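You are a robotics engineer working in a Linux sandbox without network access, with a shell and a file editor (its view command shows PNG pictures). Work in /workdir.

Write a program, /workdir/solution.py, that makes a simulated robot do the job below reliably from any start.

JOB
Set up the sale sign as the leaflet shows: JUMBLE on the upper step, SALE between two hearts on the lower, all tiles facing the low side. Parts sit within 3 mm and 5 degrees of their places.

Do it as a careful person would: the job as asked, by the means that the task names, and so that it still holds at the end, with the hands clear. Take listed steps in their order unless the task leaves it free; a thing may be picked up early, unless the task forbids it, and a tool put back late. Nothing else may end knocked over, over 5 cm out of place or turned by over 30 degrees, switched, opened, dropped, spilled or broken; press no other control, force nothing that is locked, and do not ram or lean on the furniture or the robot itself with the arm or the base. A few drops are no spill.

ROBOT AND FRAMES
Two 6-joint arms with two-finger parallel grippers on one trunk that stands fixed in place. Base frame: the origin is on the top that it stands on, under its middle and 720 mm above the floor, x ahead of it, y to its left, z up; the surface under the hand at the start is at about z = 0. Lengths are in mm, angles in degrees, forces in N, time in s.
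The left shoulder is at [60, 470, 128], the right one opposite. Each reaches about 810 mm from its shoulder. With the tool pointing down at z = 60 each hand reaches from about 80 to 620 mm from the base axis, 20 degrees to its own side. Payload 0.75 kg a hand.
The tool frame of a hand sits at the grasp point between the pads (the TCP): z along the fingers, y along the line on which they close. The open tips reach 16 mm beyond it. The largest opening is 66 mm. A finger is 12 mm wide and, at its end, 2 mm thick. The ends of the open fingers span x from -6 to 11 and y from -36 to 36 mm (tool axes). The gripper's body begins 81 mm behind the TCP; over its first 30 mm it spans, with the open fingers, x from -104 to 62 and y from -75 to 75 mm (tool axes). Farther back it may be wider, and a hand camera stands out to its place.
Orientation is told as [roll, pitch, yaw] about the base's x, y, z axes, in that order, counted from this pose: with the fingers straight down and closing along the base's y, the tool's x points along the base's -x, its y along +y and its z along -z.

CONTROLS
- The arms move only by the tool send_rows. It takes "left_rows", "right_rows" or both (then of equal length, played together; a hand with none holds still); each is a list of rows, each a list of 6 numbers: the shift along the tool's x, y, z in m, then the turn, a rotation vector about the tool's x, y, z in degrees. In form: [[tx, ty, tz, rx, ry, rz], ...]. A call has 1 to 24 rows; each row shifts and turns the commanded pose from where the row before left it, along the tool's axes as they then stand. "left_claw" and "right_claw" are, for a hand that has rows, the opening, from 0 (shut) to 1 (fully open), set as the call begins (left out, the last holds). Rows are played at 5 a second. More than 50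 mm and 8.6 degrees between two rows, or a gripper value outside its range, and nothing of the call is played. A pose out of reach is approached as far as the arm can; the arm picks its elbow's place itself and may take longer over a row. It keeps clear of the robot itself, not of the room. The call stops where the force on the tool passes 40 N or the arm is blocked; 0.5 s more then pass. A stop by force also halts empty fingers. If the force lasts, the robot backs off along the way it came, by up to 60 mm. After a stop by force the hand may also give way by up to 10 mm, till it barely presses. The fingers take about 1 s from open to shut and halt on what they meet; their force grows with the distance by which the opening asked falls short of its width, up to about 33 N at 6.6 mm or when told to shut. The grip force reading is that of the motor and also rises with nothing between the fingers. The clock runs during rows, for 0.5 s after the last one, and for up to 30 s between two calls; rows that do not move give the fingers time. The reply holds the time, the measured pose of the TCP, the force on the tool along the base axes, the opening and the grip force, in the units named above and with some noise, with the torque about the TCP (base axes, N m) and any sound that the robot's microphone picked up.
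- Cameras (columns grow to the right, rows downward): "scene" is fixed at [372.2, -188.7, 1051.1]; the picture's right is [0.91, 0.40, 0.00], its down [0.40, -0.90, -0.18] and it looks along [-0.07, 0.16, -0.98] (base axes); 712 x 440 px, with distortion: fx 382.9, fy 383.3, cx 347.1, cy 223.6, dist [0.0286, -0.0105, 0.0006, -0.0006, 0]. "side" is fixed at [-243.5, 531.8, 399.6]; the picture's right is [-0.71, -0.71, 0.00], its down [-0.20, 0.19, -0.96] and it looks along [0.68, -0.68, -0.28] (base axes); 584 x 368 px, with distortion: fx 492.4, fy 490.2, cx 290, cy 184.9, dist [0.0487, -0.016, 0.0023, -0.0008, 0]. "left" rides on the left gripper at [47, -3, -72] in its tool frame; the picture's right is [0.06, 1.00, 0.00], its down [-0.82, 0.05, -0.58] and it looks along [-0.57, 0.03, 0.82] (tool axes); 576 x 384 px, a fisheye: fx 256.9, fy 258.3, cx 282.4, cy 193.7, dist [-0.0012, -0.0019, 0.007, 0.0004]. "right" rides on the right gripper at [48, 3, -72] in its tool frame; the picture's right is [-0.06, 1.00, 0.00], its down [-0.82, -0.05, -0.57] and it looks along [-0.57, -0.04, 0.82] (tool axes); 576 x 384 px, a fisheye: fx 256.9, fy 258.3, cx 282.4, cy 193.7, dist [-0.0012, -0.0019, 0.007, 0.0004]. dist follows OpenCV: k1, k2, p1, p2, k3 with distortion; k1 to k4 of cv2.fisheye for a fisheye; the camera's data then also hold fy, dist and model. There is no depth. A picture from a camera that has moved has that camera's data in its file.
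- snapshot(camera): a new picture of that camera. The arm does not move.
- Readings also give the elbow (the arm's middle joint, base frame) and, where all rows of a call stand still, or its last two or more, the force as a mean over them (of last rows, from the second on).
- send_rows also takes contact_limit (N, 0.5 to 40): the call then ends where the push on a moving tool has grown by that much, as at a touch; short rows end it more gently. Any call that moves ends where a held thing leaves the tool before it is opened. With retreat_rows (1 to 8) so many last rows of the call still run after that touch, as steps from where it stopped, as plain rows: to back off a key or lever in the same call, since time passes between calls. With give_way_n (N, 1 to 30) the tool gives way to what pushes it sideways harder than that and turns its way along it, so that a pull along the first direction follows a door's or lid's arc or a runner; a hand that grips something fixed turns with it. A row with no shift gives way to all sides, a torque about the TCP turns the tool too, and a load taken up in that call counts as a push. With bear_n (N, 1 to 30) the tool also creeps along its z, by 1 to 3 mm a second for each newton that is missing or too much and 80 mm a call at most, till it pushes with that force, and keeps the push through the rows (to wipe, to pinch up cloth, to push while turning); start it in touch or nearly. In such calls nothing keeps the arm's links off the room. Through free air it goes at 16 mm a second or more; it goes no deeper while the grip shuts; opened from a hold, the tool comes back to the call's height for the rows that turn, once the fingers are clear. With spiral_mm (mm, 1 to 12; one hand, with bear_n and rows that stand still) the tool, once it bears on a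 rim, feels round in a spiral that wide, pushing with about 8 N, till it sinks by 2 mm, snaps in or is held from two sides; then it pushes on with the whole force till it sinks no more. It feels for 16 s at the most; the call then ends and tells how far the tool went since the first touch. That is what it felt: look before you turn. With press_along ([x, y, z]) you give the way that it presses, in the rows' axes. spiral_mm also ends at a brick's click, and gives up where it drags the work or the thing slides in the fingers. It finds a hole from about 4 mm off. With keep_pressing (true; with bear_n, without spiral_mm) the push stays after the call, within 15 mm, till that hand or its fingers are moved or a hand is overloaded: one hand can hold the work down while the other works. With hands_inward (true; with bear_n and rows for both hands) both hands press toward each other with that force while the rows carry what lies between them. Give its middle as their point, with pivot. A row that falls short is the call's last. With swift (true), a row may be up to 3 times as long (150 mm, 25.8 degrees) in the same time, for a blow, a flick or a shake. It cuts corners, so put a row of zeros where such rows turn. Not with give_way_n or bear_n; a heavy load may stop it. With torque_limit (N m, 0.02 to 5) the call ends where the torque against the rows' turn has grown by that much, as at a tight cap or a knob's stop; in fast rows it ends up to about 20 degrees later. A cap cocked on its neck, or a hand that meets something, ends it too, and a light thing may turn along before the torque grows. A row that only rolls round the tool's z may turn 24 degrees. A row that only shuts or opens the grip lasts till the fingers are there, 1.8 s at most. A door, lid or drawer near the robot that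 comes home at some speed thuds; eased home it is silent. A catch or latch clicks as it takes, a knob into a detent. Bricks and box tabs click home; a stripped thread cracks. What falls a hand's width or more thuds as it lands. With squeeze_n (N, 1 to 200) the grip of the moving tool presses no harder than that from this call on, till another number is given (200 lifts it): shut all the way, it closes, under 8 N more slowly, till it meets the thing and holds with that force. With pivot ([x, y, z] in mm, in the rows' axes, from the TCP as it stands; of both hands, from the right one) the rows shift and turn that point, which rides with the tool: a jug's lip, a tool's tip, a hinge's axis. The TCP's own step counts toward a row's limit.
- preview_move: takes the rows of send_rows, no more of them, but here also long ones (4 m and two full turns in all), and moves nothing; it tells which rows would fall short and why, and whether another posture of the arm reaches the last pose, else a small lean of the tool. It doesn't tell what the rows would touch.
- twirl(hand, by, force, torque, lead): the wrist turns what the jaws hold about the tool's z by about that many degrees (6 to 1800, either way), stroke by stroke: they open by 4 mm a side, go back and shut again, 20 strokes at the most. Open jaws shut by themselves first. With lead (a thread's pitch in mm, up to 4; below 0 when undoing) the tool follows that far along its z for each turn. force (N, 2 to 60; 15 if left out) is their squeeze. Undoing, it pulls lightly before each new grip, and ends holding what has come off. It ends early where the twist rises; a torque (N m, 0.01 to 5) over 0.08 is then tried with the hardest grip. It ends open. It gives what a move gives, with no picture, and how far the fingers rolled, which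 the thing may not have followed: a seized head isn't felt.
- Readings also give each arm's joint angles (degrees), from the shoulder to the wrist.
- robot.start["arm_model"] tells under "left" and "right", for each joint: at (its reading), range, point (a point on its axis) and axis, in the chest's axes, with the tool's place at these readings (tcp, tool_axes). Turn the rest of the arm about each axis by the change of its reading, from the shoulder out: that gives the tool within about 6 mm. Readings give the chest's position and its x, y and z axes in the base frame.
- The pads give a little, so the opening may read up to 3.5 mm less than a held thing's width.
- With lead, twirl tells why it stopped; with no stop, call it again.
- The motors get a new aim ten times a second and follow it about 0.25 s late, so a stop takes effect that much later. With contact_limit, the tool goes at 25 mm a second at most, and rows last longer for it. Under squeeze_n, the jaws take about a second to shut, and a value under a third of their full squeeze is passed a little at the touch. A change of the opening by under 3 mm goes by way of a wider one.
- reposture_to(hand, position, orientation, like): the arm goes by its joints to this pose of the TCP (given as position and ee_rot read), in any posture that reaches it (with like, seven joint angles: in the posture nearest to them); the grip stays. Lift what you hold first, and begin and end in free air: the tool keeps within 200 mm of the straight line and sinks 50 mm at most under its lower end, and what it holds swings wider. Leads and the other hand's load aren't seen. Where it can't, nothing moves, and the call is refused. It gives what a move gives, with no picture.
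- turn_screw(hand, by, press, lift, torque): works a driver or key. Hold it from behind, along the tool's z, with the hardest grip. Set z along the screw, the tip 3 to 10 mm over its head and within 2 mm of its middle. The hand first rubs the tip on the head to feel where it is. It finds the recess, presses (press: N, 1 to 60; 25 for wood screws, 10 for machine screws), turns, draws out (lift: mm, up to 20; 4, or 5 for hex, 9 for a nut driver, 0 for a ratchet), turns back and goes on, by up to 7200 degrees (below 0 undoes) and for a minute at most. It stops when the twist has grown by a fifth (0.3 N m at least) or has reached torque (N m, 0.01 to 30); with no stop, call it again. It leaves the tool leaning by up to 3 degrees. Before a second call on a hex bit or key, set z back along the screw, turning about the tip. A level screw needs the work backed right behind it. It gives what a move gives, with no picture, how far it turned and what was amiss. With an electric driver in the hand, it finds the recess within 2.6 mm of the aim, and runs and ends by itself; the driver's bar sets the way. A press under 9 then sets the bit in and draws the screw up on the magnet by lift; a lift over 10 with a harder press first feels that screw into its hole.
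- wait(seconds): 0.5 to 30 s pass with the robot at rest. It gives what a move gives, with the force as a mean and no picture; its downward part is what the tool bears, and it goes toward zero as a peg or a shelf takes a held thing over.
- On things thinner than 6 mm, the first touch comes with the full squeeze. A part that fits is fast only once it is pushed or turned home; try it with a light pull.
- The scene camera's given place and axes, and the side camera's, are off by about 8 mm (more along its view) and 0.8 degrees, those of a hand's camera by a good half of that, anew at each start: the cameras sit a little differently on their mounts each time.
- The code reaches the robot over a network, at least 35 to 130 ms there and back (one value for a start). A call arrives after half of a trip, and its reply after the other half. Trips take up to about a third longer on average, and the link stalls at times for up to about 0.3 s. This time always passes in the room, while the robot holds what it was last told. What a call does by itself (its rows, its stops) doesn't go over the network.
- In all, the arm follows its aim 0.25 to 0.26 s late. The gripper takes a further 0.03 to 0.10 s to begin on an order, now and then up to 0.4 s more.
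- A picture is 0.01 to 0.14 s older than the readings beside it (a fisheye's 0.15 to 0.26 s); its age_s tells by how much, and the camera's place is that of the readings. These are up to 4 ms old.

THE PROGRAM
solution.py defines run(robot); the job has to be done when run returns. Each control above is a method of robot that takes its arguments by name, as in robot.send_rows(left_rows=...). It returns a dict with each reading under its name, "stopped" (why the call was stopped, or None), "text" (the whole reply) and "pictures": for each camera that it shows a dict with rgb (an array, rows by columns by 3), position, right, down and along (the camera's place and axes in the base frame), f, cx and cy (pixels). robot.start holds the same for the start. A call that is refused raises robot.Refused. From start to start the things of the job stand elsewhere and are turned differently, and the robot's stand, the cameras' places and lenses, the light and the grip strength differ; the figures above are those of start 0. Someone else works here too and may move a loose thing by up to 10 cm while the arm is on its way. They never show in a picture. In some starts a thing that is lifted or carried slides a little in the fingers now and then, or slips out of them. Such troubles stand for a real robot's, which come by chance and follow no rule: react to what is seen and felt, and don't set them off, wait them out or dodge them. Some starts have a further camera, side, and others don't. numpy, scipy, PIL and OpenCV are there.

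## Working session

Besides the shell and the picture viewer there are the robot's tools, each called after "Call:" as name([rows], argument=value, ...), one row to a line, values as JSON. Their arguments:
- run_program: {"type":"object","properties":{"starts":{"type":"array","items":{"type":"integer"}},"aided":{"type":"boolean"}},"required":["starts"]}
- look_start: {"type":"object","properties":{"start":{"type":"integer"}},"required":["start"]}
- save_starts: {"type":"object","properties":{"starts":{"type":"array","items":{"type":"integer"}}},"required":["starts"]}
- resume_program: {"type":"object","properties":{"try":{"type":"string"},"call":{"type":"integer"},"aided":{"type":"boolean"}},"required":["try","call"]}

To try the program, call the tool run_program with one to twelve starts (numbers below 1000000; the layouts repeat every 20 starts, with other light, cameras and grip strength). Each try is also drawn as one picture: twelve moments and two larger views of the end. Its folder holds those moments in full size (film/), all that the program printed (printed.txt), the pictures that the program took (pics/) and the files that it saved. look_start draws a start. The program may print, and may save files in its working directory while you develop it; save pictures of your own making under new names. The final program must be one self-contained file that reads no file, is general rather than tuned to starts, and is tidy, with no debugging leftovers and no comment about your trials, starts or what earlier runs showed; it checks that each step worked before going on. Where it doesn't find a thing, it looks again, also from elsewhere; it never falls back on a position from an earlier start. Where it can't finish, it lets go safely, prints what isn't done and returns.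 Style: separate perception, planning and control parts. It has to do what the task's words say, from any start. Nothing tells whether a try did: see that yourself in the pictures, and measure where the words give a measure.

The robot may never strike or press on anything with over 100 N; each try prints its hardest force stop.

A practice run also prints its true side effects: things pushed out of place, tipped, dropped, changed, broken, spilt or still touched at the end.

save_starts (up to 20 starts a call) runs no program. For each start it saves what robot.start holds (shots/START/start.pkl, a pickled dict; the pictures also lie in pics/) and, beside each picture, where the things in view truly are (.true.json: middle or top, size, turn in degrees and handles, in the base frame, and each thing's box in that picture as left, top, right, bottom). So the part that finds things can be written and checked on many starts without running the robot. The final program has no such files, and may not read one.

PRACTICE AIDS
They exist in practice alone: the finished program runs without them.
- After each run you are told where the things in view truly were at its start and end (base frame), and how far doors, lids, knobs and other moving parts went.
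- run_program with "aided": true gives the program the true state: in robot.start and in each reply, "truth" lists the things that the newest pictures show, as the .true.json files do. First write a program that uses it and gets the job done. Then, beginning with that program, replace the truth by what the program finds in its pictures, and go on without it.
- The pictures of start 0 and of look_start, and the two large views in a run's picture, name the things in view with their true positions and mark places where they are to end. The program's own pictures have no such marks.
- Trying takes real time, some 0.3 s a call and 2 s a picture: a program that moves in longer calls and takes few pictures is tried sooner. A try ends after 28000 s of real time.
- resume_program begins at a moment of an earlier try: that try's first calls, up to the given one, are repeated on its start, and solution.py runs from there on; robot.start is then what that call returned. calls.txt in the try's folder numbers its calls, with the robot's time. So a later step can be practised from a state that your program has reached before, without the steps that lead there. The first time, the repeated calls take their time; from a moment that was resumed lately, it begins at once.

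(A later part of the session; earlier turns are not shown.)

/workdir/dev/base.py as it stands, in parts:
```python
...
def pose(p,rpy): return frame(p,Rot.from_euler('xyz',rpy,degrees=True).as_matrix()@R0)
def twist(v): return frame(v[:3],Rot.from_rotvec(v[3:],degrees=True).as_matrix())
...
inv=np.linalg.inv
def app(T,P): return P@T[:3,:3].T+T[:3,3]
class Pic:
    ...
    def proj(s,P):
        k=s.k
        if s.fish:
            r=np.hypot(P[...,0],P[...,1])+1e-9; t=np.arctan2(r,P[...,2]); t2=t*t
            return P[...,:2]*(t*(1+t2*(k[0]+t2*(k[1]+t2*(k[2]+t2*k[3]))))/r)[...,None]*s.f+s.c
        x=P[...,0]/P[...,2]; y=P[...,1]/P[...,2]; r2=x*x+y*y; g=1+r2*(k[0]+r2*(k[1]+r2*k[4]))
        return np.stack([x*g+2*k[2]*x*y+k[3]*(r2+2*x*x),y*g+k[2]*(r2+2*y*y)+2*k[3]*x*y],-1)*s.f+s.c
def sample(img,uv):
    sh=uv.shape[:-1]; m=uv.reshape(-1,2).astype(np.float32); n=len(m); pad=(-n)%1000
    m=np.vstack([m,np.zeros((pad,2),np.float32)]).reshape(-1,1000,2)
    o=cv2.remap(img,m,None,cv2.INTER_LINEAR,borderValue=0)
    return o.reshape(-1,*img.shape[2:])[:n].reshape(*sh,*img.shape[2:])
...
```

View /workdir/m1.png

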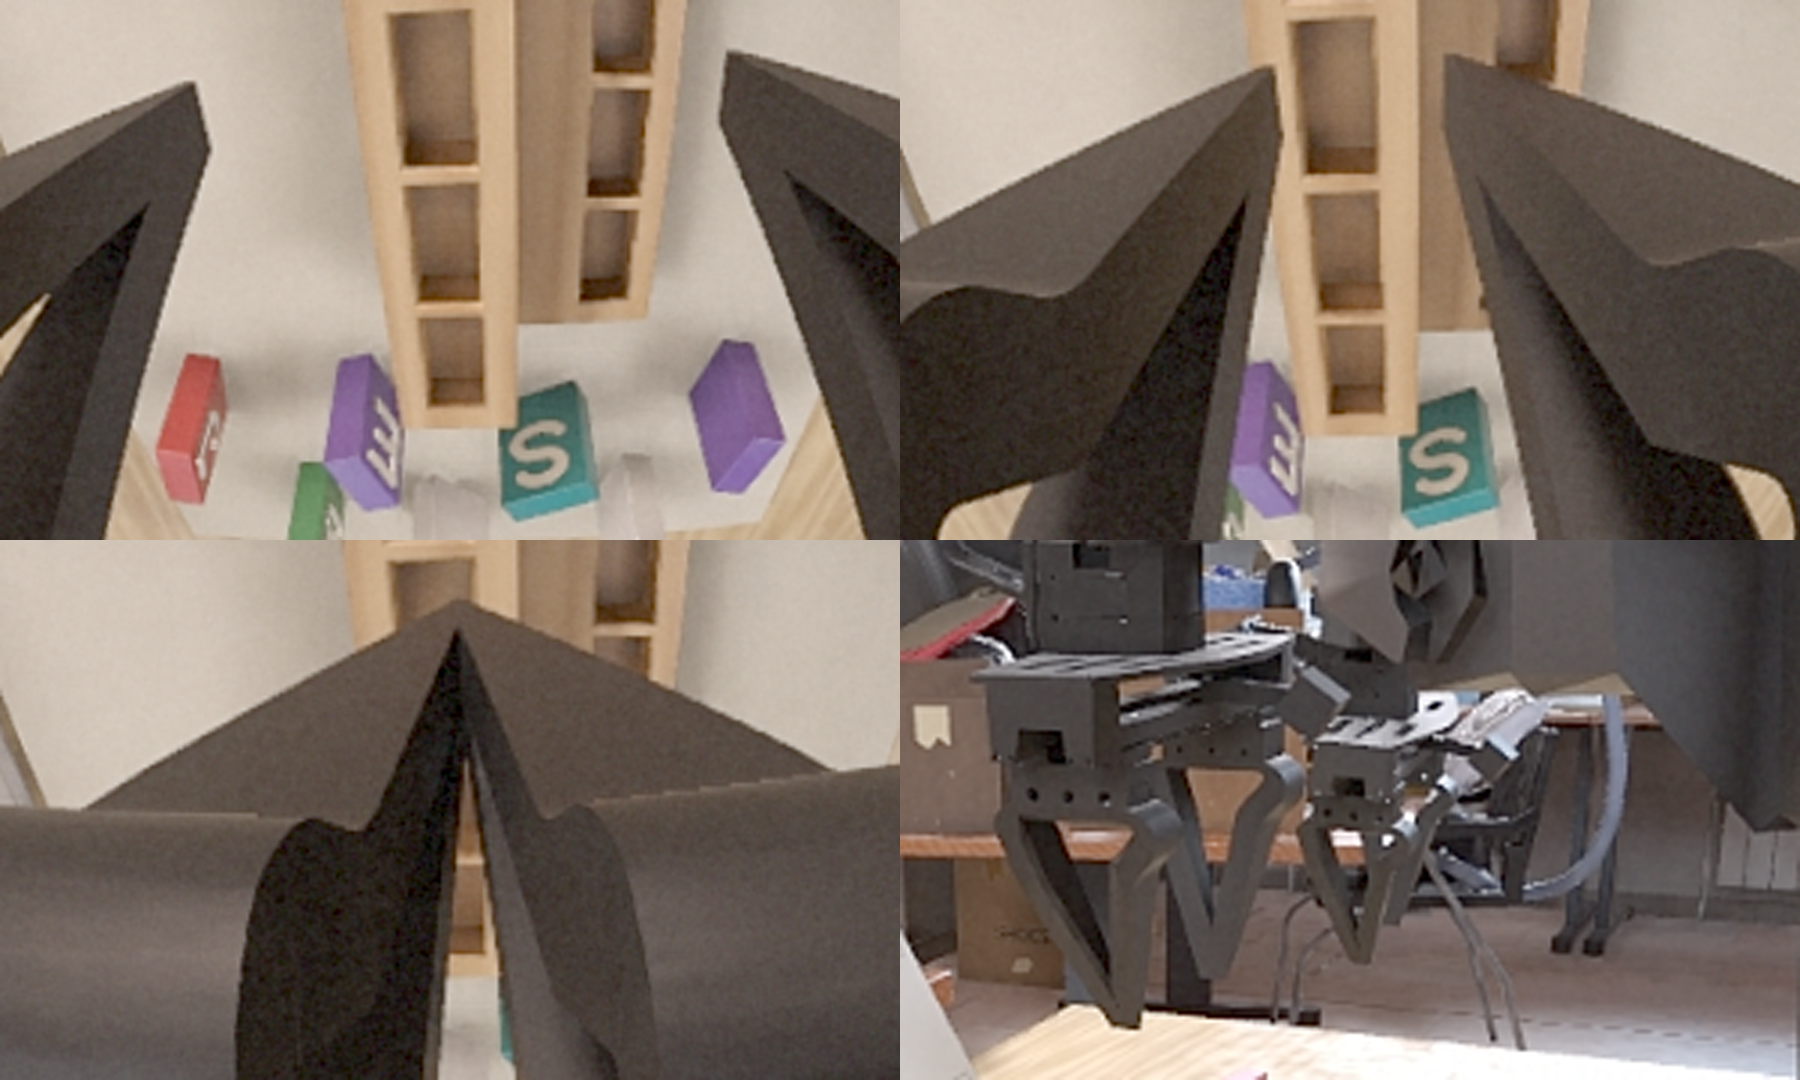

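```bash
cd /workdir; cat > dev/fing.py <<'EOF'
import sys; sys.path.insert(0,'/workdir/dev')
from base import *
from scipy.optimize import least_squares
np.set_printoptions(linewidth=200,suppress=True,precision=2)
V=[]
for s in range(20):
    st=pickle.load(open(f'/workdir/shots/{s}/start.pkl','rb'))
    for h in('right','left'):
        p=Pic(st['pictures'][h]); M=inv(pose(st[h+'_position'],st[h+'_ee_rot']))@p.T; V.append(dict(p=p,M=M,w=st[h+'_width'],id=(s,h),x=np.zeros(6)))
L=pickle.load(open('/workdir/runs/003_start0/log.pkl','rb')); sn=[e for e in L if e['kind']=='snap' and e['cam']=='right']
extra=Pic(sn[2]['r']['pictures']['right']); w2=[e['r']['right_width'] for e in L if e['kind']=='move']; print(w2[-8:])
def ray(p,uv):
    d=(np.array(uv)-p.c)/p.f; t=np.linalg.norm(d); return np.r_[d/t*np.sin(t),np.cos(t)]
p=V[0]['p'];M=V[0]['M']
def tri(u1,u2):
    a=M[:3,:3]@ray(p,u1); b=M[:3,:3]@ray(p,u2); c=M[:3,3]; m=np.array([1,-1,1])
    t=np.linalg.lstsq(np.c_[a,-b*m],c*m-c,rcond=None)[0]; return a,b
for uv,y in(((194.3,147.7),-35),((200,169.3),-33),((130,176.7),-48),((165,300),-33),((373.3,136.7),35),((370,160.7),33),((430,161.7),48),((418.3,300),33)):
    d=M[:3,:3]@ray(p,uv); print(M[:3,3]+d*(y-M[1,3])/d[1])
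# lines: outer (A->C), tip (A2->B), inner (B2->D); y measured from the jaw face
G=np.array([8,2,16, 20,15,-15, 8,.5,16,-6,.5,16, -6,0,16,-17,0,-25.])
def pts(G,w):
    P=[];T=[];N=[]
    for s in(-1,1):
        for k,(n,cnt,lo,hi) in enumerate((((-1,0,-1),12,.1,1),((0,1,0),5,.25,.75),((0,1,0),12,.1,1))):
            a,b=G[6*k:6*k+3],G[6*k+3:6*k+6]
            for t in np.linspace(lo,hi,cnt):
                P.append((a+(b-a)*t+[0,w/2,0])*[1,s,1]); T.append((b-a)/np.linalg.norm(b-a)*[1,s,1]); N.append(np.array(n)*[1,s,1.])
    return np.array(P),np.array(T),np.array(N)
def meas(v,G,reach):
    p=v['p'];Tco=inv(v['M']@twist(v['x'])); P,Tn,N=pts(G,v['w'])
    uv=p.proj(app(Tco,P)); t=p.proj(app(Tco,P+Tn))-uv; t/=np.linalg.norm(t,axis=1)[:,None]; n=t[:,::-1]*[1,-1]
    n*=np.sign(((p.proj(app(Tco,P+N))-uv)*n).sum(1))[:,None]
    s=np.arange(-reach-1,reach+1.01,.5); g0=p.img.max(2)
    pr=np.mean([sample(g0,uv[:,None]+s[None,:,None]*n[:,None]+k*t[:,None]) for k in(-1,0,1)],0)
    g=(pr[:,:-3]-pr[:,3:]); sm=(s[3:]+s[:-3])/2
    i=np.clip(np.argmax(g*(pr[:,np.minimum(np.arange(len(sm))+6,len(s)-1)]<90),1),1,len(sm)-2); r=np.arange(len(i))
    a,b,c=g[r,i-1],g[r,i],g[r,i+1]; off=sm[i]+.5*np.clip(.5*(a-c)/(a-2*b+c-1e-6),-1,1)
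    return b>20,uv+off[:,None]*n,n
V.append(dict(V[0],p=extra,w=w2[-6]))
prior=np.array([1/2.5,1/2.5,1/4,1/.7,1/.7,1/.7])*.3
for reach in(22,22,10,5,3,3):
    Ms=[meas(v,G,reach) for v in V]
    for rep in range(4):
        H=np.eye(18)*1e-4;g=np.zeros(18);store=[];allr=[]
        for j,(v,(ok,q,n)) in enumerate(zip(V[:-1],Ms)):
            def f(G,x):
                o=((v['p'].proj(app(inv(v['M']@twist(x)),pts(G,v['w'])[0][ok]))-q[ok])*n[ok]).sum(1)
                if j==0:
                    o2,q2,n2=Ms[-1]; o=np.r_[o,((extra.proj(app(inv(v['M']@twist(x)),pts(G,V[-1]['w'])[0][o2]))-q2[o2])*n2[o2]).sum(1)]
                return np.r_[o,x*prior]
            r=f(G,v['x']); Jp=np.array([(f(G,v['x']+e*.01)-r)/.01 for e in np.eye(6)]).T; Jd=np.array([(f(G+e*.01,v['x'])-r)/.01 for e in np.eye(18)]).T
            w=1/(1+(r/(reach/6))**2); w[-6:]=1;Hpp=Jp.T@(Jp*w[:,None]); Hpd=Jp.T@(Jd*w[:,None]); X=np.linalg.solve(Hpp,np.c_[Hpd,Jp.T@(w*r)])
            H=H+Jd.T@(Jd*w[:,None])-Hpd.T@X[:,:-1]; g=g+Jd.T@(w*r)-Hpd.T@X[:,-1]; store.append(X); allr.append(r)
        for k in(2,5,6,9,14,17): H[k,k]+=1e4
        x=-np.linalg.solve(H,g); G=G+x
        for v,X in zip(V,store): v['x']=v['x']-X[:,-1]-X[:,:-1]@x
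        V[-1]['x']=V[0]['x']
    print(reach,G,np.median(abs(np.concatenate(allr))))
X=np.array([v['x'] for v in V[:-1]]); print(X.mean(0),X.std(0))
for v in V:
    if v['id'][0] in(4,7,6): print(v['id'],v['x'])
print([round(float(np.median(abs(r))),2) for r in allr])
EOF
python3 dev/fing.py
```

```text
[66.1, 66.1, 20.3, 0.0, 20.0, 65.8, 65.8, 65.8]
[  6.93 -35.    21.01]
[ -0.93 -33.    16.66]
[ 12.26 -48.    -8.43]
[-11.48 -33.   -37.06]
[10.31 35.   14.04]
[ 2.83 33.    9.27]
[10.9  48.   -6.98]
[ -6.11  33.   -43.18]
22 [  9.38   4.02  16.    15.97  16.19 -15.     8.    -0.99  15.42  -6.    -3.47   1.67  -0.34   0.59  16.   -12.88   3.23 -25.  ] 0.41922982869010705
22 [ 10.04   3.65  16.    15.93  18.12 -15.     8.    -1.25  24.72  -6.     2.3    9.4   -1.19   0.03  16.   -14.98   3.45 -25.  ] 0.22892670580584829
10 [  9.22   2.34  16.    15.25  16.16 -15.     8.    -1.41  16.36  -6.     0.79  15.69  -1.79   0.09  16.   -16.48   4.06 -25.  ] 0.1421553990906128
5 [  8.8    2.47  16.    15.07  15.6  -15.     8.    -0.55  18.1   -6.     0.31  14.13  -1.41   0.03  16.   -16.09   4.   -25.  ] 0.10347519925172488
3 [  8.72   2.53  16.    15.    15.6  -15.     8.    -0.37  16.53  -6.     0.37  17.05  -1.48   0.04  16.   -16.17   4.02 -25.  ] 0.09226632986515673
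3 [  8.68   2.57  16.    14.97  15.57 -15.     8.    -0.24  16.88  -6.     0.16  16.61  -1.54   0.04  16.   -16.26   4.03 -25.  ] 0.09127173354717398
[-0.17 -0.02 -0.05 -0.01  0.24 -0.04] [2.81 2.93 6.27 0.33 0.44 0.55]
(4, 'right') [ 1.37 -1.37 -2.69  0.02  0.35  0.65]
(4, 'left') [-5.85  2.32 -1.73 -0.23  0.19 -0.1 ]
(6, 'right') [-2.56 -0.38 -7.53 -0.47  0.52 -0.23]
(6, 'left') [-0.11  0.01 -4.18 -0.31  0.02  0.03]
(7, 'right') [ 3.16 -0.27  0.91 -0.55 -0.12 -0.02]
(7, 'left') [ 1.63 -4.34  5.2  -0.05  0.61  0.08]
[0.12, 0.08, 0.11, 0.06, 0.09, 0.08, 0.07, 0.08, 0.1, 0.08, 0.09, 0.06, 0.11, 0.07, 0.14, 0.1, 0.08, 0.07, 0.08, 0.09, 0.11, 0.1, 0.09, 0.11, 0.11, 0.08, 0.1, 0.11, 0.09, 0.06, 0.09, 0.09, 0.1, 0.05, 0.12, 0.09, 0.11, 0.12, 0.09, 0.09]
```

```bash
cd /workdir; cat > src/00_head.py <<'EOF'
"""Sets up the JUMBLE SALE sign: twelve tiles go into the pockets of a stepped stand.

The arms' readings are off by millimetres and degrees, so every grasp and every insertion is
aimed by the hand camera, which sees tile, fingers and pocket in one picture.

Parts: geometry, things and arm model, perception, planning, control, the job.
Lengths are in mm, angles in degrees; poses are 4 x 4 matrices.
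"""
import itertools
from dataclasses import dataclass, field

import cv2
import numpy as np
from scipy.optimize import least_squares
from scipy.spatial.transform import Rotation

EOF
cat > src/10_geometry.py <<'EOF'

# ======================================================================================
# Geometry
# ======================================================================================

inverse = np.linalg.inv


def frame(position=(0, 0, 0), rotation=np.eye(3)):
    """Pose(s) from position(s) and rotation matrices."""
    position, rotation = np.asarray(position, float), np.asarray(rotation, float)
    pose = np.zeros(np.broadcast_shapes(position.shape[:-1], rotation.shape[:-2]) + (4, 4))
    pose[..., :3, :3], pose[..., :3, 3], pose[..., 3, 3] = rotation, position, 1
    return pose


def turn(axis, angle):
    """Rotation matrices about the x (0), y (1) or z (2) axis."""
    angle = np.radians(angle)
    i, j = (axis + 1) % 3, (axis + 2) % 3
    matrix = np.zeros(np.shape(angle) + (3, 3))
    matrix[..., axis, axis] = 1
    matrix[..., i, i] = matrix[..., j, j] = np.cos(angle)
    matrix[..., j, i], matrix[..., i, j] = np.sin(angle), -np.sin(angle)
    return matrix


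def twist(vector):
    """Pose(s) from a shift and a rotation vector."""
    vector = np.asarray(vector, float)
    return frame(vector[..., :3], Rotation.from_rotvec(vector[..., 3:], degrees=True).as_matrix())


def untwist(pose):
    rotation = Rotation.from_matrix(pose[..., :3, :3]).as_rotvec(degrees=True)
    return np.concatenate([pose[..., :3, 3], rotation], -1)


def place(pose, points):
    """The points (n x 3), carried by the pose(s)."""
    return points @ np.swapaxes(pose[..., :3, :3], -1, -2) + pose[..., None, :3, 3]


def raised(pose, height):
    return frame((0, 0, height)) @ pose


def unit(vectors):
    return vectors / (np.linalg.norm(vectors, axis=-1, keepdims=True) + 1e-9)


def distance(first, second):
    return float(np.linalg.norm(first[:3, 3] - second[:3, 3]))


def angle_between(first, second):
    return float(np.linalg.norm(untwist(inverse(first) @ second)[3:]))


def heading(vector):
    return float(np.degrees(np.arctan2(vector[1], vector[0])))


@dataclass
class Box:
    pose: np.ndarray
    half: np.ndarray

    def clearance(self, points):
        """Distance of each point from the box; negative inside."""
        beyond = np.abs(place(inverse(self.pose), points)) - self.half
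        return np.linalg.norm(np.maximum(beyond, 0), axis=-1) + np.minimum(beyond.max(-1), 0)

    def hides(self, eye, points, margin=0.0):
        """Which of the points the box, grown by the margin, hides from the eye."""
        into_box = inverse(self.pose)
        start = place(into_box, eye[None])
        run = place(into_box, points) - start
        run = np.where(np.abs(run) < 1e-9, 1e-9, run)
        near, far = (-self.half - margin - start) / run, (self.half + margin - start) / run
        enter, leave = np.minimum(near, far).max(-1), np.maximum(near, far).min(-1)
        return (enter < leave) & (enter < 1) & (leave > 0)

EOF
cat > src/20_model.py <<'EOF'

# ======================================================================================
# The things and the arms
# ======================================================================================

BOARD_TOP = 12.0
BOARD_HALF = np.array([190.0, 380.0])

# A tile's axes: x from its face to its back, y to the reader's left, z to its top.
TILE_HALF = np.array([9.0, 21.0, 30.0])

# The stand's axes: x from the low side to the high side, y to the reader's left, z = 0 on the table.
STAND_HALF = np.array([47.3, 154.0])
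RISER_X = 7.9
POCKET_PITCH = 48.0
POCKET_HALF_WIDTH = 21.7
POCKET_DEPTH = 18.0


@dataclass(frozen=True)
class Step:
    name: str
    pocket_x: float
    pocket_half_thickness: float
    top: float
    from_x: float
    to_x: float


UPPER = Step("upper", 27.5, 10.2, 90.0, RISER_X, STAND_HALF[0])
LOWER = Step("lower", -28.6, 9.75, 39.7, -STAND_HALF[0], RISER_X)


@dataclass(frozen=True)
class Pocket:
    step: Step
    index: int
    letter: str
    colour: str

    def __str__(self):
        return f"{self.letter} in pocket {self.index + 1} of the {self.step.name} step"

    @property
    def mouth(self):
        """The middle of the opening, in the stand's frame."""
        return np.array([self.step.pocket_x, (2.5 - self.index) * POCKET_PITCH, self.step.top])

    @property
    def seat(self):
        """The pose of a tile that is home, in the stand's frame."""
        return frame(self.mouth + [0, 0, TILE_HALF[2] - POCKET_DEPTH])


COLOUR_OF = {"J": "red", "U": "orange", "M": "yellow", "B": "green", "L": "blue", "E": "purple",
             "S": "teal", "A": "pink", "heart": "white"}

# In the order of the leaflet's steps.
POCKETS = [Pocket(step, index, letter, COLOUR_OF[letter])
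           for step, letters in ((UPPER, "JUMBLE"), (LOWER, ["heart", *"SALE", "heart"]))
           for index, letter in enumerate(letters)]


def stand_boxes(stand):
    return [Box(stand @ frame(((step.from_x + step.to_x) / 2, 0, (step.top + BOARD_TOP) / 2)),
                np.array([(step.to_x - step.from_x) / 2, STAND_HALF[1], (step.top - BOARD_TOP) / 2]))
            for step in (UPPER, LOWER)]


FULL_OPENING = 66.0
TOOL_DOWN = np.diag([-1.0, 1.0, -1.0])

# The lines of a finger that the hand camera sees against the background, in tool axes with y
# counted outward from the jaw: start, end, and the way into the finger.
FINGER_LINES = np.array([[[8.68, 2.57, 16.0], [14.97, 15.57, -15.0], [-1, 0, -1]],
                         [[8.0, -0.24, 16.88], [-1.0, 0.02, 16.7], [0, 1, 0]],
                         [[-1.54, 0.04, 16.0], [-16.26, 4.03, -25.0], [0, 1, 0]]])


def tool_reading(reply, hand):
    rotation = Rotation.from_euler("xyz", reply[f"{hand}_ee_rot"], degrees=True).as_matrix()
    return frame(reply[f"{hand}_position"], rotation @ TOOL_DOWN)


class Kinematics:
    """The arm as its readings tell it: six joints, the last three meeting in the wrist."""

    def __init__(self, start, hand):
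        model = start["arm_model"][hand]
        shoulder, elbow, wrist = (np.array(model["point"][i]) for i in (1, 3, 5))
        self.shoulder = shoulder + start["chest position"]
        self.sense = float(np.sign(model["axis"][0][2]))
        self.limits = np.delete(model["range"], 2, axis=0)
        at = np.delete(model["at"], 2)
        self.upper_arm = (turn(2, self.sense * at[0]) @ turn(1, at[1])).T @ (elbow - shoulder) * [1, 0, 1]
        self.forearm = np.linalg.norm(wrist - elbow)
        self.hand = np.linalg.norm(model["tcp"] - wrist)

    def tool(self, joints):
        q = np.moveaxis(np.asarray(joints, float), -1, 0)
        swing = turn(2, self.sense * q[0])
        forearm = swing @ turn(1, q[1] + q[2])
        tool = forearm @ turn(2, self.sense * q[3]) @ turn(1, q[4]) @ turn(2, self.sense * q[5])
        elbow = self.shoulder + swing @ turn(1, q[1]) @ self.upper_arm
        return frame(elbow + forearm[..., 2] * self.forearm + tool[..., 2] * self.hand, tool)

    def joints(self, tool):
        """Elbow-up joint angles for the pose(s); NaN where the wrist is out of reach."""
        wrist = tool[..., :3, 3] - tool[..., :3, 2] * self.hand - self.shoulder
        span, upper, fore = np.linalg.norm(wrist, axis=-1), np.linalg.norm(self.upper_arm), self.forearm
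        with np.errstate(invalid="ignore"):
            lean = np.degrees(np.arccos(wrist[..., 2] / span))
            at_shoulder = np.degrees(np.arccos((upper ** 2 + span ** 2 - fore ** 2) / (2 * upper * span)))
            at_wrist = np.degrees(np.arccos((fore ** 2 + span ** 2 - upper ** 2) / (2 * fore * span)))
        swing = np.degrees(np.arctan2(wrist[..., 1], wrist[..., 0]))
        shoulder = lean - at_shoulder - heading(self.upper_arm[[2, 0]])
        rest = np.swapaxes(turn(2, swing) @ turn(1, lean + at_wrist), -1, -2) @ tool[..., :3, :3]
        roll = np.degrees(np.arctan2(rest[..., 1, 2], rest[..., 0, 2]))
        bend = np.degrees(np.arccos(np.clip(rest[..., 2, 2], -1, 1)))
        spin = np.degrees(np.arctan2(rest[..., 2, 1], -rest[..., 2, 0]))
        return np.stack([self.sense * swing, shoulder, lean + at_wrist - shoulder,
                         self.sense * roll, bend, self.sense * spin], -1)


class Calibration:
    """Where tool and camera truly are at given joint readings, learnt from what the camera sees.

    The unknowns are the joints' zero errors, the pose of the arm's foot and the camera's mount.
    """

    PRIOR = np.array([2, 1.5, 1.5, 4, 2.5, 2.5, 6, 6, 5, 0.8, 1.0, 1.5, 3, 3, 6, 0.8, 0.8, 0.8])
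    MODEL_NOISE = np.array([0.4, 0.4, 0.4, 0.1, 0.1, 0.1])

    def __init__(self, kinematics, given_mount):
        self.kinematics, self.given_mount = kinematics, given_mount
        self.foot = frame(kinematics.shoulder * [1, 1, 0])
        self.sightings = []
        self.mount_sighting = None
        self.adopt(np.zeros(18))
        self.covariance = np.diag(self.PRIOR ** 2)

    def adopt(self, unknowns):
        self.unknowns = unknowns
        self.zero_errors, self.base, self.mount = self.unpack(unknowns)

    def unpack(self, unknowns):
        return (unknowns[:6], self.foot @ twist(unknowns[6:12]) @ inverse(self.foot),
                self.given_mount @ twist(unknowns[12:]))

    def tool(self, joints):
        return self.base @ self.kinematics.tool(joints + self.zero_errors)

    def camera(self, joints, unknowns=None):
        zero_errors, base, mount = self.unpack(self.unknowns if unknowns is None else unknowns)
        return base @ self.kinematics.tool(joints + zero_errors) @ mount

    def joints(self, tool):
        return self.kinematics.joints(inverse(self.base) @ tool) - self.zero_errors

    def camera_covariance(self, joints):
        """Of the camera's pose, in its own axes."""
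        back = inverse(self.camera(joints))
        slopes = np.array([untwist(back @ self.camera(joints, self.unknowns + 0.01 * step)) / 0.01
                           for step in np.eye(18)]).T
        return slopes @ self.covariance @ slopes.T + np.diag(self.MODEL_NOISE ** 2)

    def learn_mount(self, mount, covariance):
        self.mount_sighting = (inverse(mount), self.weights(covariance))
        self.solve()

    def learn_camera(self, joints, camera, covariance):
        weights = self.weights(covariance + np.diag(self.MODEL_NOISE ** 2))
        self.sightings.append((joints, inverse(camera), weights))
        self.solve()

    @staticmethod
    def weights(covariance):
        return inverse(np.linalg.cholesky(covariance))

    def solve(self):
        if self.sightings:
            joints, seen, weights = (np.array(column) for column in zip(*self.sightings))

        def misfit(unknowns):
            parts = [unknowns / self.PRIOR]
            if self.mount_sighting:
                parts.append(self.mount_sighting[1] @ untwist(self.mount_sighting[0] @ self.unpack(unknowns)[2]))
            if self.sightings:
                errors = untwist(seen @ self.camera(joints, unknowns))
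                parts.append((weights @ errors[..., None]).ravel())
            return np.concatenate(parts)

        result = least_squares(misfit, self.unknowns, loss="soft_l1", f_scale=2.5, xtol=1e-4, max_nfev=12)
        self.adopt(result.x)
        self.covariance = inverse(result.jac.T @ result.jac + 1e-4 * np.eye(18))

EOF
cat > src/30_vision.py <<'EOF'

# ======================================================================================
# Perception: pictures and fitting a model's edges to them
# ======================================================================================

def sample(image, pixels):
    """The image at the pixels (... x 2), interpolated; zero outside of it."""
    flat = pixels.reshape(-1, 2).astype(np.float32)
    padded = np.zeros((len(flat) // 1000 * 1000 + 1000, 2), np.float32)
    padded[:len(flat)] = flat
    values = cv2.remap(image, padded.reshape(-1, 1000, 2), None, cv2.INTER_LINEAR, borderValue=0)
    return values.reshape(-1, *image.shape[2:])[:len(flat)].reshape(*pixels.shape[:-1], *image.shape[2:])


def blurred(image, sigma):
    return cv2.GaussianBlur(image, (0, 0), sigma)


class Picture:
    """One picture, with its lens and the best known pose of its camera."""

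    FISHEYE_FIELD = 1.09

    def __init__(self, data):
        self.rgb = np.asarray(data["rgb"], np.float32)
        axes = np.array([data["right"], data["down"], data["along"]], float).T
        self.pose = frame(data["position"], Rotation.from_matrix(axes).as_matrix())
        self.focal = np.array([data["f"], data.get("fy", data["f"])], float)
        self.centre = np.array([data["cx"], data["cy"]], float)
        self.lens = np.zeros(5)
        self.lens[:len(data.get("dist", ()))] = data.get("dist", ())
        self.fisheye = data.get("model") == "fisheye"
        self.clear = np.zeros(self.rgb.shape[:2], np.float32)
        self.clear[2:-2, 2:-2] = 1
        if self.fisheye:
            self.clear[np.linalg.norm((self.grid() - self.centre) / self.focal, axis=-1) > self.FISHEYE_FIELD] = 0

    @property
    def eye(self):
        return self.pose[:3, 3]

    def grid(self):
        rows, columns = np.indices(self.rgb.shape[:2])
        return np.stack([columns, rows], -1).astype(np.float32)

    def project(self, points):
        """Pixels of points that are given in the camera's axes."""
        k, x, y, z = self.lens, points[..., 0], points[..., 1], points[..., 2]
        if self.fisheye:
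            radius = np.hypot(x, y) + 1e-9
            angle = np.arctan2(radius, z)
            square = np.minimum(angle * angle, 2.0)
            scale = angle * (1 + square * (k[0] + square * (k[1] + square * (k[2] + square * k[3])))) / radius
            return points[..., :2] * scale[..., None] * self.focal + self.centre
        x, y = x / np.maximum(z, 1), y / np.maximum(z, 1)
        square = np.minimum(x * x + y * y, 2.0)
        scale = 1 + square * (k[0] + square * (k[1] + square * k[4]))
        return np.stack([x * scale + 2 * k[2] * x * y + k[3] * (square + 2 * x * x),
                         y * scale + k[2] * (square + 2 * y * y) + 2 * k[3] * x * y], -1) * self.focal + self.centre

    def pixels(self, points):
        """Pixels of points that are given in the world."""
        return self.project(place(inverse(self.pose), points))

    def ground(self, pixels, height):
        """The points at that height which the pixels show."""
        wanted = (pixels - self.centre) / self.focal
        aim = wanted.copy()
        for _ in range(5):
            angle = np.linalg.norm(aim, axis=-1, keepdims=True) + 1e-9
            forward = np.cos(angle) if self.fisheye else np.ones_like(angle)
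            rays = np.concatenate([aim * np.sin(angle) / angle if self.fisheye else aim, forward], -1)
            aim = aim + wanted - (self.project(rays * 1000) - self.centre) / self.focal
        rays = rays @ self.pose[:3, :3].T
        return self.eye + rays * (height - self.eye[2]) / np.minimum(rays[..., 2:], -0.02)

    def shows(self, points, boxes=(), margin=0.0):
        """Which points of the world are in the clear part of the picture and behind none of the boxes."""
        seen = sample(self.clear, self.pixels(points)) > 0.99
        for box in boxes:
            seen &= ~box.hides(self.eye, points, margin)
        return seen

    def mask_fingers(self, mount, opening):
        """Takes the fingers, and all that lies below them in the picture, out of the clear part."""
        fingers = np.zeros(self.clear.shape, np.uint8)
        outer, inner = FINGER_LINES[0, :2], FINGER_LINES[2, :2]
        along = np.linspace(0, 1, 8)[:, None]
        outline = np.vstack([outer[0] + (outer[1] - outer[0]) * along[::-1] * 1.1,
                             inner[0] + (inner[1] - inner[0]) * along * 2.4])
        for side in (-1, 1):
            pixels = self.project(place(inverse(mount), (outline + [0, opening / 2, 0]) * [1, side, 1]))
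            border = self.centre[0] + side * 500
            closing = [[pixels[-1, 0], 900], [border, 900], [border, pixels[0, 1] + 10]]
            cv2.fillPoly(fingers, [np.round(np.vstack([pixels, closing])).astype(np.int32)], 1)
        self.clear[cv2.dilate(fingers, np.ones((7, 7), np.uint8)) > 0] = 0


@dataclass
class Edges:
    """Points on a model's edges. Where `brighter` is set, the side that `inward` points to is the brighter."""
    points: np.ndarray
    tangents: np.ndarray
    inward: np.ndarray
    brighter: np.ndarray

    @classmethod
    def along(cls, lines):
        """From lines (start, end, inward, brighter, number of points)."""
        rows = [(np.add(start, np.subtract(end, start) * (i + 1) / (count + 1)), unit(np.subtract(end, start)),
                 inward, brighter) for start, end, inward, brighter, count in lines for i in range(count)]
        return cls(*(np.array(column) for column in zip(*rows)))

    def only(self, chosen):
        return Edges(self.points[chosen], self.tangents[chosen], self.inward[chosen], self.brighter[chosen])


@dataclass
class Fit:
    pose: np.ndarray
    covariance: np.ndarray
    matched: int
    tried: int

    @property
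    def share(self):
        return self.matched / max(self.tried, 1)


def find_edges(picture, pose, edges, reach):
    """Looks across each model edge for the step in the picture: its pixel, the normal, and if it is there."""
    pixels = picture.project(place(pose, edges.points))
    tangents = unit(picture.project(place(pose, edges.points + edges.tangents)) - pixels)
    normals = tangents[:, ::-1] * [1, -1]
    inward = picture.project(place(pose, edges.points + edges.inward)) - pixels
    normals *= np.where((inward * normals).sum(1) < 0, -1, 1)[:, None]
    offsets = np.arange(-reach - 1.25, reach + 1.3, 0.5)
    across = pixels[:, None] + offsets[:, None] * normals[:, None]
    profile = np.mean([sample(picture.rgb, across + shift * tangents[:, None]) for shift in (-1.2, 0, 1.2)], 0)
    rise, offsets = profile[:, 3:] - profile[:, :-3], (offsets[3:] + offsets[:-3]) / 2
    strength = np.where(edges.brighter[:, None], rise.sum(2) / np.sqrt(3), np.linalg.norm(rise, axis=2))
    before, middle, after = strength[:, :-2], strength[:, 1:-1], strength[:, 2:]
    peaks = np.where((middle >= before) & (middle >= after), middle, 0)
    best = np.argmax(peaks * np.exp(-0.5 * (offsets[1:-1] / reach) ** 2), axis=1)
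    rows = np.arange(len(best))
    before, middle, after = before[rows, best], middle[rows, best], after[rows, best]
    offset = offsets[best + 1] + 0.25 * np.clip((before - after) / (before - 2 * middle + after - 1e-6), -1, 1)
    offset += np.where(edges.brighter, GLARE, 0)
    return pixels + offset[:, None] * normals, normals, peaks[rows, best] > FAINTEST_EDGE


GLARE = 0.27            # pixels by which a bright area seems to spread
FAINTEST_EDGE = 5.0     # grey levels
EDGE_NOISE = 0.9        # pixels; generous, since neighbouring points err alike


def fit_edges(picture, guess, edges_at, pivot, prior, reaches, expected=None):
    """Moves a model's pose (in the camera's axes) till its edges lie on those of the picture.

    edges_at(pose) gives the edges in view. The pose may differ from `expected` (else from the guess)
    by a twist in the pivot's frame with the covariance `prior`.
    """
    rest = inverse(pivot) @ (guess if expected is None else expected)
    change = untwist(inverse(pivot) @ guess @ inverse(rest))
    stiffness = inverse(prior)
    information, matched, tried = np.zeros((6, 6)), 0, 0
    for reach in reaches:
        edges = edges_at(pivot @ twist(change) @ rest)
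        tried = len(edges.points)
        if tried < 6:
            break
        targets, normals, found = find_edges(picture, pivot @ twist(change) @ rest, edges, reach)
        for tolerance in (reach / 2, reach / 3, reach / 4, reach / 4):
            poses = pivot @ twist(change + np.vstack([np.zeros(6), 0.01 * np.eye(6)])) @ rest
            gaps = ((picture.project(place(poses, edges.points)) - targets) * normals).sum(-1)
            slopes = (gaps[1:] - gaps[0]).T / 0.01
            weights = found / (1 + (gaps[0] / tolerance) ** 2) / EDGE_NOISE ** 2
            information = slopes.T @ (slopes * weights[:, None])
            change = change - np.linalg.solve(information + stiffness,
                                              slopes.T @ (weights * gaps[0]) + stiffness @ change)
        matched = int((found & (np.abs(gaps[0]) < 0.9)).sum())
    return Fit(pivot @ twist(change) @ rest, inverse(information + 1e-3 * stiffness), matched, tried)


def search(score, starts, spread, rounds=6, count=300):
    """The best parameters near the starts (n x k), by random search that narrows round the leaders."""
    random = np.random.default_rng(0)
    tries = starts
    for _ in range(rounds):
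        leaders = tries[np.argsort(-score(tries))[:12]]
        steps = random.normal(size=(count, len(spread))) @ spread
        tries = np.vstack([leaders, leaders[random.integers(0, len(leaders), count)] + steps])
        spread = spread * 0.62
    scores = score(tries)
    return tries[np.argmax(scores)], float(scores.max())


def see_mount(picture, given_mount, opening):
    """The camera's pose on the hand, from the outline of the open fingers; with its covariance."""
    edges = Edges.along([((start + [0, opening / 2, 0]) * [1, side, 1], (end + [0, opening / 2, 0]) * [1, side, 1],
                          -inward * [1, side, 1], True, count)
                         for side in (-1, 1) for (start, end, inward), count in zip(FINGER_LINES, (16, 4, 16))])
    shade = np.log(blurred(picture.rgb.max(2), 1.5) + 10)

    def score(changes):
        poses = twist(changes) @ inverse(given_mount)
        outside, inside = (sample(shade, picture.project(place(poses, edges.points + side * edges.inward)))
                           for side in (1, -1))
        return np.tanh(2 * (outside - inside)).sum(-1)

    spread = np.diag(Calibration.PRIOR[12:])
    change, _ = search(score, np.random.default_rng(0).normal(size=(1500, 6)) @ spread, spread * 0.4)
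    fit = fit_edges(picture, twist(change) @ inverse(given_mount), lambda pose: edges, np.eye(4), spread ** 2,
                    (4, 2, 2), expected=inverse(given_mount))
    return (inverse(fit.pose), fit.covariance) if fit.share > 0.6 else None

EOF
cat > src/35_stand.py <<'EOF'

# ======================================================================================
# Perception: the board and the stand
# ======================================================================================

def plan_view(picture, image, height, scale=4.0):
    """The image as seen from straight above, for things at that height; and each cell's x, y."""
    cells = np.stack(np.meshgrid(np.arange(-100, 900, scale), np.arange(-800, 800, scale)), -1)
    pixels = picture.pixels(np.concatenate([cells, np.full_like(cells[..., :1], height)], -1))
    return sample(image * picture.clear, pixels), cells


def rectangle_response(view, half, yaw, rim, scale=4.0):
    """Mean of the view within a rectangle about each cell, less its mean in a rim round that."""
    size = int((np.linalg.norm(half) + rim) / scale)
    offsets = np.stack(np.meshgrid(*[np.arange(-size, size + 1) * scale] * 2), -1)
    beyond = (np.abs(offsets @ turn(2, yaw)[:2, :2]) - half).max(-1)
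    inside, round_it = beyond < 0, (beyond >= 0) & (beyond < rim)
    return cv2.filter2D(view, -1, inside / inside.sum() - round_it / round_it.sum(), borderType=cv2.BORDER_CONSTANT)


def woodiness(picture):
    """+1 for the colour of wood, -1 for cream and grey, 0 for what is too dark to tell."""
    rgb = blurred(picture.rgb, 1.0) + 5
    warmth = np.log(rgb[..., 0] / rgb[..., 2])
    lit = (rgb.max(2) > 0.5 * np.median(rgb.max(2)[picture.clear > 0])) & (picture.clear > 0)
    return (np.clip((warmth - np.percentile(warmth[lit], 15) - 0.25) / 0.12, -1, 1) * lit).astype(np.float32)


def rough_stand(picture):
    """The stand as a wooden oblong amid cream, to some 20 mm and up to half a turn; or None."""
    view, cells = plan_view(picture, woodiness(picture), 55)
    best = (0.9, None)
    for yaw in range(-90, 90, 3):
        response = rectangle_response(view, STAND_HALF + 4, yaw, 25)
        if response.max() > best[0]:
            best = (response.max(), frame((*cells.reshape(-1, 2)[response.argmax()], 0), turn(2, yaw)))
    return best[1]


def board_under(picture, stand):
    """The pose of the board's middle, which lies square to the stand."""
    view, cells = plan_view(picture, -woodiness(picture), BOARD_TOP)
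    response = rectangle_response(view, BOARD_HALF, heading(stand[:, 0]), 20)
    off_stand = np.abs((cells - stand[:2, 3]) @ stand[:2, :2])
    response[(off_stand > BOARD_HALF - STAND_HALF).any(-1)] = -np.inf
    return frame((*cells.reshape(-1, 2)[response.argmax()], 0), stand[:3, :3])


def stand_edges(open_pockets):
    """The rims of the open pockets and the outer edges of both steps' tops."""
    lines = []
    for pocket in open_pockets:
        half = np.array([pocket.step.pocket_half_thickness, POCKET_HALF_WIDTH, 0])
        for side in (-1, 1):
            lines.append((pocket.mouth + half * [side, -1, 0], pocket.mouth + half * [side, 1, 0], (side, 0, 0), True, 7))
            lines.append((pocket.mouth + half * [-1, side, 0], pocket.mouth + half * [1, side, 0], (0, side, 0), True, 5))
    end = STAND_HALF[1]
    for x, z, inward, brighter in ((UPPER.to_x, UPPER.top, -1, False), (RISER_X, UPPER.top, 1, True),
                                   (LOWER.from_x, LOWER.top, 1, False)):
        lines.append(((x, -end, z), (x, end, z), (inward, 0, 0), brighter, 40))
    for step, side in itertools.product((UPPER, LOWER), (-1, 1)):
        lines.append(((step.from_x, side * end, step.top), (step.to_x, side * end, step.top), (0, -side, 0), False, 10))
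    return Edges.along(lines)


def see_stand(picture, stand, prior, open_pockets, boxes):
    """Fits the stand, expected at that pose, to the picture.

    prior is the covariance of the camera's pose; boxes may stand in the way.
    The fit's pose is the stand's in the camera's axes.
    """
    edges = stand_edges(open_pockets)
    expected = inverse(picture.pose) @ stand
    upper_step = stand_boxes(stand)[0]

    def in_view(pose):
        points = place(picture.pose @ pose, edges.points)
        hidden = upper_step.hides(picture.eye, place(stand, edges.points), 1.5) & (edges.points[:, 2] < UPPER.top)
        return edges.only(picture.shows(points, boxes, 1.5) & ~hidden)

    hidden = upper_step.hides(picture.eye, place(stand, edges.points), -1.0)
    for box in boxes:
        hidden |= box.hides(picture.eye, place(stand, edges.points))
    rims = edges.only(~hidden).only(slice(None, None, 2))
    shade = np.log(blurred(picture.rgb, 1.2) + 8)
    shade = np.dstack([shade[..., 0], shade[..., 0] - shade[..., 2], picture.clear])

    def score(changes):
        poses = twist(changes) @ expected
        on, off = (sample(shade, picture.project(place(poses, rims.points + shift * rims.inward))) for shift in (2.2, -3))
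        contrast = np.where(rims.brighter, on[..., 0] - off[..., 0], on[..., 1] - off[..., 1])
        surprise = (changes @ inverse(prior) * changes).sum(-1)
        return (np.tanh(2.5 * contrast) * on[..., 2] * off[..., 2]).sum(-1) - 0.15 * surprise

    spread = np.linalg.cholesky(prior).T
    count = 4000 if np.trace(prior[3:, 3:]) > 2 else 400
    change, _ = search(score, np.random.default_rng(0).normal(size=(count, 6)) @ spread * 1.2, spread * 0.4,
                       rounds=8 if count > 1000 else 3)
    return fit_edges(picture, twist(change) @ expected, in_view, np.eye(4), prior, (4, 3, 2, 2), expected=expected)

EOF
cat > build.sh <<'EOF'
#!/bin/bash
# builds lib.py (all parts); "final" also writes solution.py
cd /workdir; cat src/*.py > dev/lib.py
if [ "$1" = final ]; then cp dev/lib.py solution.py; fi
EOF
chmod +x build.sh; ./build.sh
cat > dev/tools.py <<'EOF'
import sys,pickle,json,time; sys.path.insert(0,'/workdir/dev')
from lib import *
np.set_printoptions(linewidth=200,suppress=True,precision=2)
def truth(s):
    th={}
    for c in['scene','left','right','side']:
        for t in json.load(open(f'/workdir/shots/{s%20}/pics/000_{c}.true.json'))['things']: th[(t['name'],tuple(t['centre']))]=t
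    return list(th.values())
def true_stand(T): c=[t for t in T if 'stand' in t['name']][0]; return frame((*c['centre'][:2],0),turn(2,c['yaw']+90))
def true_tiles(T): return [(t['name'].split()[0].replace('heart','white'),frame(t['centre'],turn(2,t['yaw']+90))) for t in T if 'tile' in t['name']]
def start(s): return pickle.load(open(f'/workdir/shots/{s}/start.pkl','rb'))
def canvas(p,sc=1,mask=True):
    im=p.rgb[...,::-1].copy()
    if mask: im[p.clear==0]=im[p.clear==0]*.6+(60,0,0)
    return cv2.resize(im.astype(np.uint8),None,fx=sc,fy=sc,interpolation=cv2.INTER_CUBIC)
def dots(im,uv,sc=1,col=(0,255,0)):
    for u in uv: cv2.circle(im,tuple(np.round(((u+.5)*sc-.5)*16).astype(int)),12,col,-1,cv2.LINE_AA,4)
def wire(im,p,T,half,sc=1,col=(0,255,0)):
    C=np.array(list(itertools.product((-1,1),repeat=3)))
    for a,b in itertools.combinations(C,2):
        if abs(a-b).sum()==2:
            uv=(p.pixels(place(T,np.linspace(a*half,b*half,8)))+.5)*sc-.5; cv2.polylines(im,[np.round(uv*16).astype(np.int32)],False,col,1,cv2.LINE_AA,4)
def sheet(ims,n,name='/workdir/m1.png'):
    h=max(i.shape[0] for i in ims); w=max(i.shape[1] for i in ims); ims=[np.pad(i,((0,h-i.shape[0]),(0,w-i.shape[1]),(0,0))) for i in ims]
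    ims=ims+[np.zeros_like(ims[0])]*((-len(ims))%n); cv2.imwrite(name,np.vstack([np.hstack(ims[i:i+n]) for i in range(0,len(ims),n)]))
EOF
cat > dev/t_start.py <<'EOF'
from tools import *
ims=[]; out=[]
for s in range(20):
    st=start(s); T=truth(s); S=true_stand(T); p=Picture(st['pictures']['scene']); t0=time.time(); r=rough_stand(p)
    b=board_under(p,r) if r is not None else None
    line=f"{s} rough {None if r is None else untwist(inverse(S)@r)[[0,1,5]]} board {None if r is None else untwist(inverse(r)@b)[[0,1]]} {time.time()-t0:.1f}s"
    for h in('right','left'):
        p=Picture(st['pictures'][h]); k=Kinematics(st,h); M=inverse(tool_reading(st,h))@p.pose; c=Calibration(k,M); q=k.joints(tool_reading(st,h))
        t0=time.time(); m=see_mount(p,M,st[h+'_width'])
        if m is None: line+=' NO MOUNT'; continue
        c.learn_mount(*m); p.mask_fingers(c.mount,st[h+'_width']); p.pose=c.camera(q)
        f=see_stand(p,S,c.camera_covariance(q),POCKETS,[]); W=S@inverse(f.pose)
        line+=f" | {h[0]} {f.matched}/{f.tried} {untwist(inverse(p.pose)@W).round(0)} {time.time()-t0:.1f}s"; p.pose=W
        out.append((s,h,p,f.matched,f.share))
        if s in(2,8,13) :
            im=canvas(p); dots(im,p.pixels(place(S,stand_edges(POCKETS).points))); ims.append(im)
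    print(line)
sheet(ims,3); pickle.dump([(s,h,p.pose,p.clear>0,m,sh) for s,h,p,m,sh in out],open('/workdir/dev/startposes.pkl','wb'))
EOF
cd dev; python3 t_start.py
```

```text
0 rough [-1.  2.  0.] board [28. -4.] 0.4s | r 443/448 [ 1. -2. -4. -0.  2.  0.] 0.4s | l 344/346 [-1.  1.  0. -1.  3.  0.] 0.3s
1 rough [-21.  -6.   0.] board [24. -4.] 0.4s | r 443/448 [ 8. -8. -2. -4. -1.  2.] 0.3s | l 443/448 [-3. -2. -4. -0.  0. -0.] 0.3s
2 rough [ 13. -20.   0.] board [24. -4.] 0.4s | r 349/351 [ 3. -3. -1. -0. -0. -0.] 0.3s | l 385/385 [-0.  1. -2. -1.  2. -1.] 0.3s
3 rough [13. 18.  0.] board [24. -4.] 0.4s | r 375/380 [-2.  1. -5.  1.  1.  2.] 0.3s | l 342/342 [-1. -3. -1. -1.  0. -3.] 0.3s
4 rough [1. 6. 3.] board [24.18  2.74] 0.4s | r 355/361 [-5.  2. -4.  2.  2. -1.] 0.3s | l 365/375 [-0. -3. -2. -2. -0.  2.] 0.3s
5 rough [-19. -14.   6.] board [ 19.05 -10.05] 0.4s | r 358/373 [-3.  1. -1.  1.  0. -1.] 0.3s | l 447/448 [-9. -6. -1. -5.  2. -2.] 0.3s
6 rough [-7.  6.  6.] board [24.29  1.47] 0.4s | r 399/403 [-1. -3. -2. -1.  2. -1.] 0.3s | l 426/429 [-3. -6. -4. -2. -0. -1.] 0.3s
7 rough None board None 0.3s | r 386/388 [ 5. -5.  2. -5. -2. -5.] 0.3s | l 345/349 [ 3. -8. -1. -1. -5.  2.] 0.3s
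8 rough [17. -2.  3.] board [11.77 -4.62] 0.3s | r 366/366 [ 0. -7. -1.  1.  4.  2.] 0.3s | l 375/382 [ 0. -3. -9.  1. -2. -4.] 0.3s
9 rough [21.  8.  3.] board [19.97 -1.05] 0.4s | r 347/349 [ 7. -5. -2. -2. -2.  2.] 0.3s | l 394/397 [-0. -4. -4. -3. -2.  2.] 0.3s
10 rough [-371.  318.    0.] board [-96. -20.] 0.4s | r 325/332 [-5.  3.  5.  1.  2. -3.] 0.3s | l 359/361 [ 3.  2. -3.  1.  1. -1.] 0.3s
11 rough None board None 0.3s | r 386/392 [ 9. -7. -2. -3. -0.  1.] 0.3s | l 319/319 [-1. -4.  3.  0. -0. -0.] 0.3s
12 rough [-5. 12.  0.] board [32.  0.] 0.4s | r 444/448 [ 1. -1. -2. -2.  0. -1.] 0.3s | l 372/372 [-4. -5. -5. -2. -1. -2.] 0.3s
13 rough None board None 0.3s | r 358/364 [-2. -0. -4. -1.  1. -1.] 0.3s | l 324/332 [-3. -4. -9. -2.  0. -2.] 0.3s
14 rough [ 3. 38. -3.] board [15.98  0.84] 0.4s | r 438/448 [ 3. -5. -5. -1.  2.  0.] 0.3s | l 406/406 [ 5.  7. -3.  2.  2. -2.] 0.3s
15 rough None board None 0.3s | r 330/338 [ 3. -3. -2.  1.  1.  1.] 0.3s | l 365/374 [-4. -5. -5. -1. -1. -2.] 0.3s
16 rough [23. 14.  0.] board [24.  0.] 0.4s | r 377/394 [-2. -2. -5.  1.  2. -0.] 0.3s | l 404/406 [-1. -2. -2. -1.  0.  0.] 0.3s
17 rough None board None 0.3s | r 378/389 [-0. -1.  1. -4.  2. -7.] 0.3s | l 382/392 [ 3. -3. -4. -0. -1. -1.] 0.3s
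18 rough [  1. -14.   0.] board [16. -4.] 0.4s | r 340/359 [ 3. -8. -9. -2.  4. -3.] 0.3s | l 363/369 [ 2. -3. -4.  1. -5. -2.] 0.3s
19 rough None board None 0.3s | r 353/355 [ 1. -7. -2. -2.  3. -5.] 0.3s | l 262/263 [1. 2. 0. 2. 2. 1.] 0.3s
```

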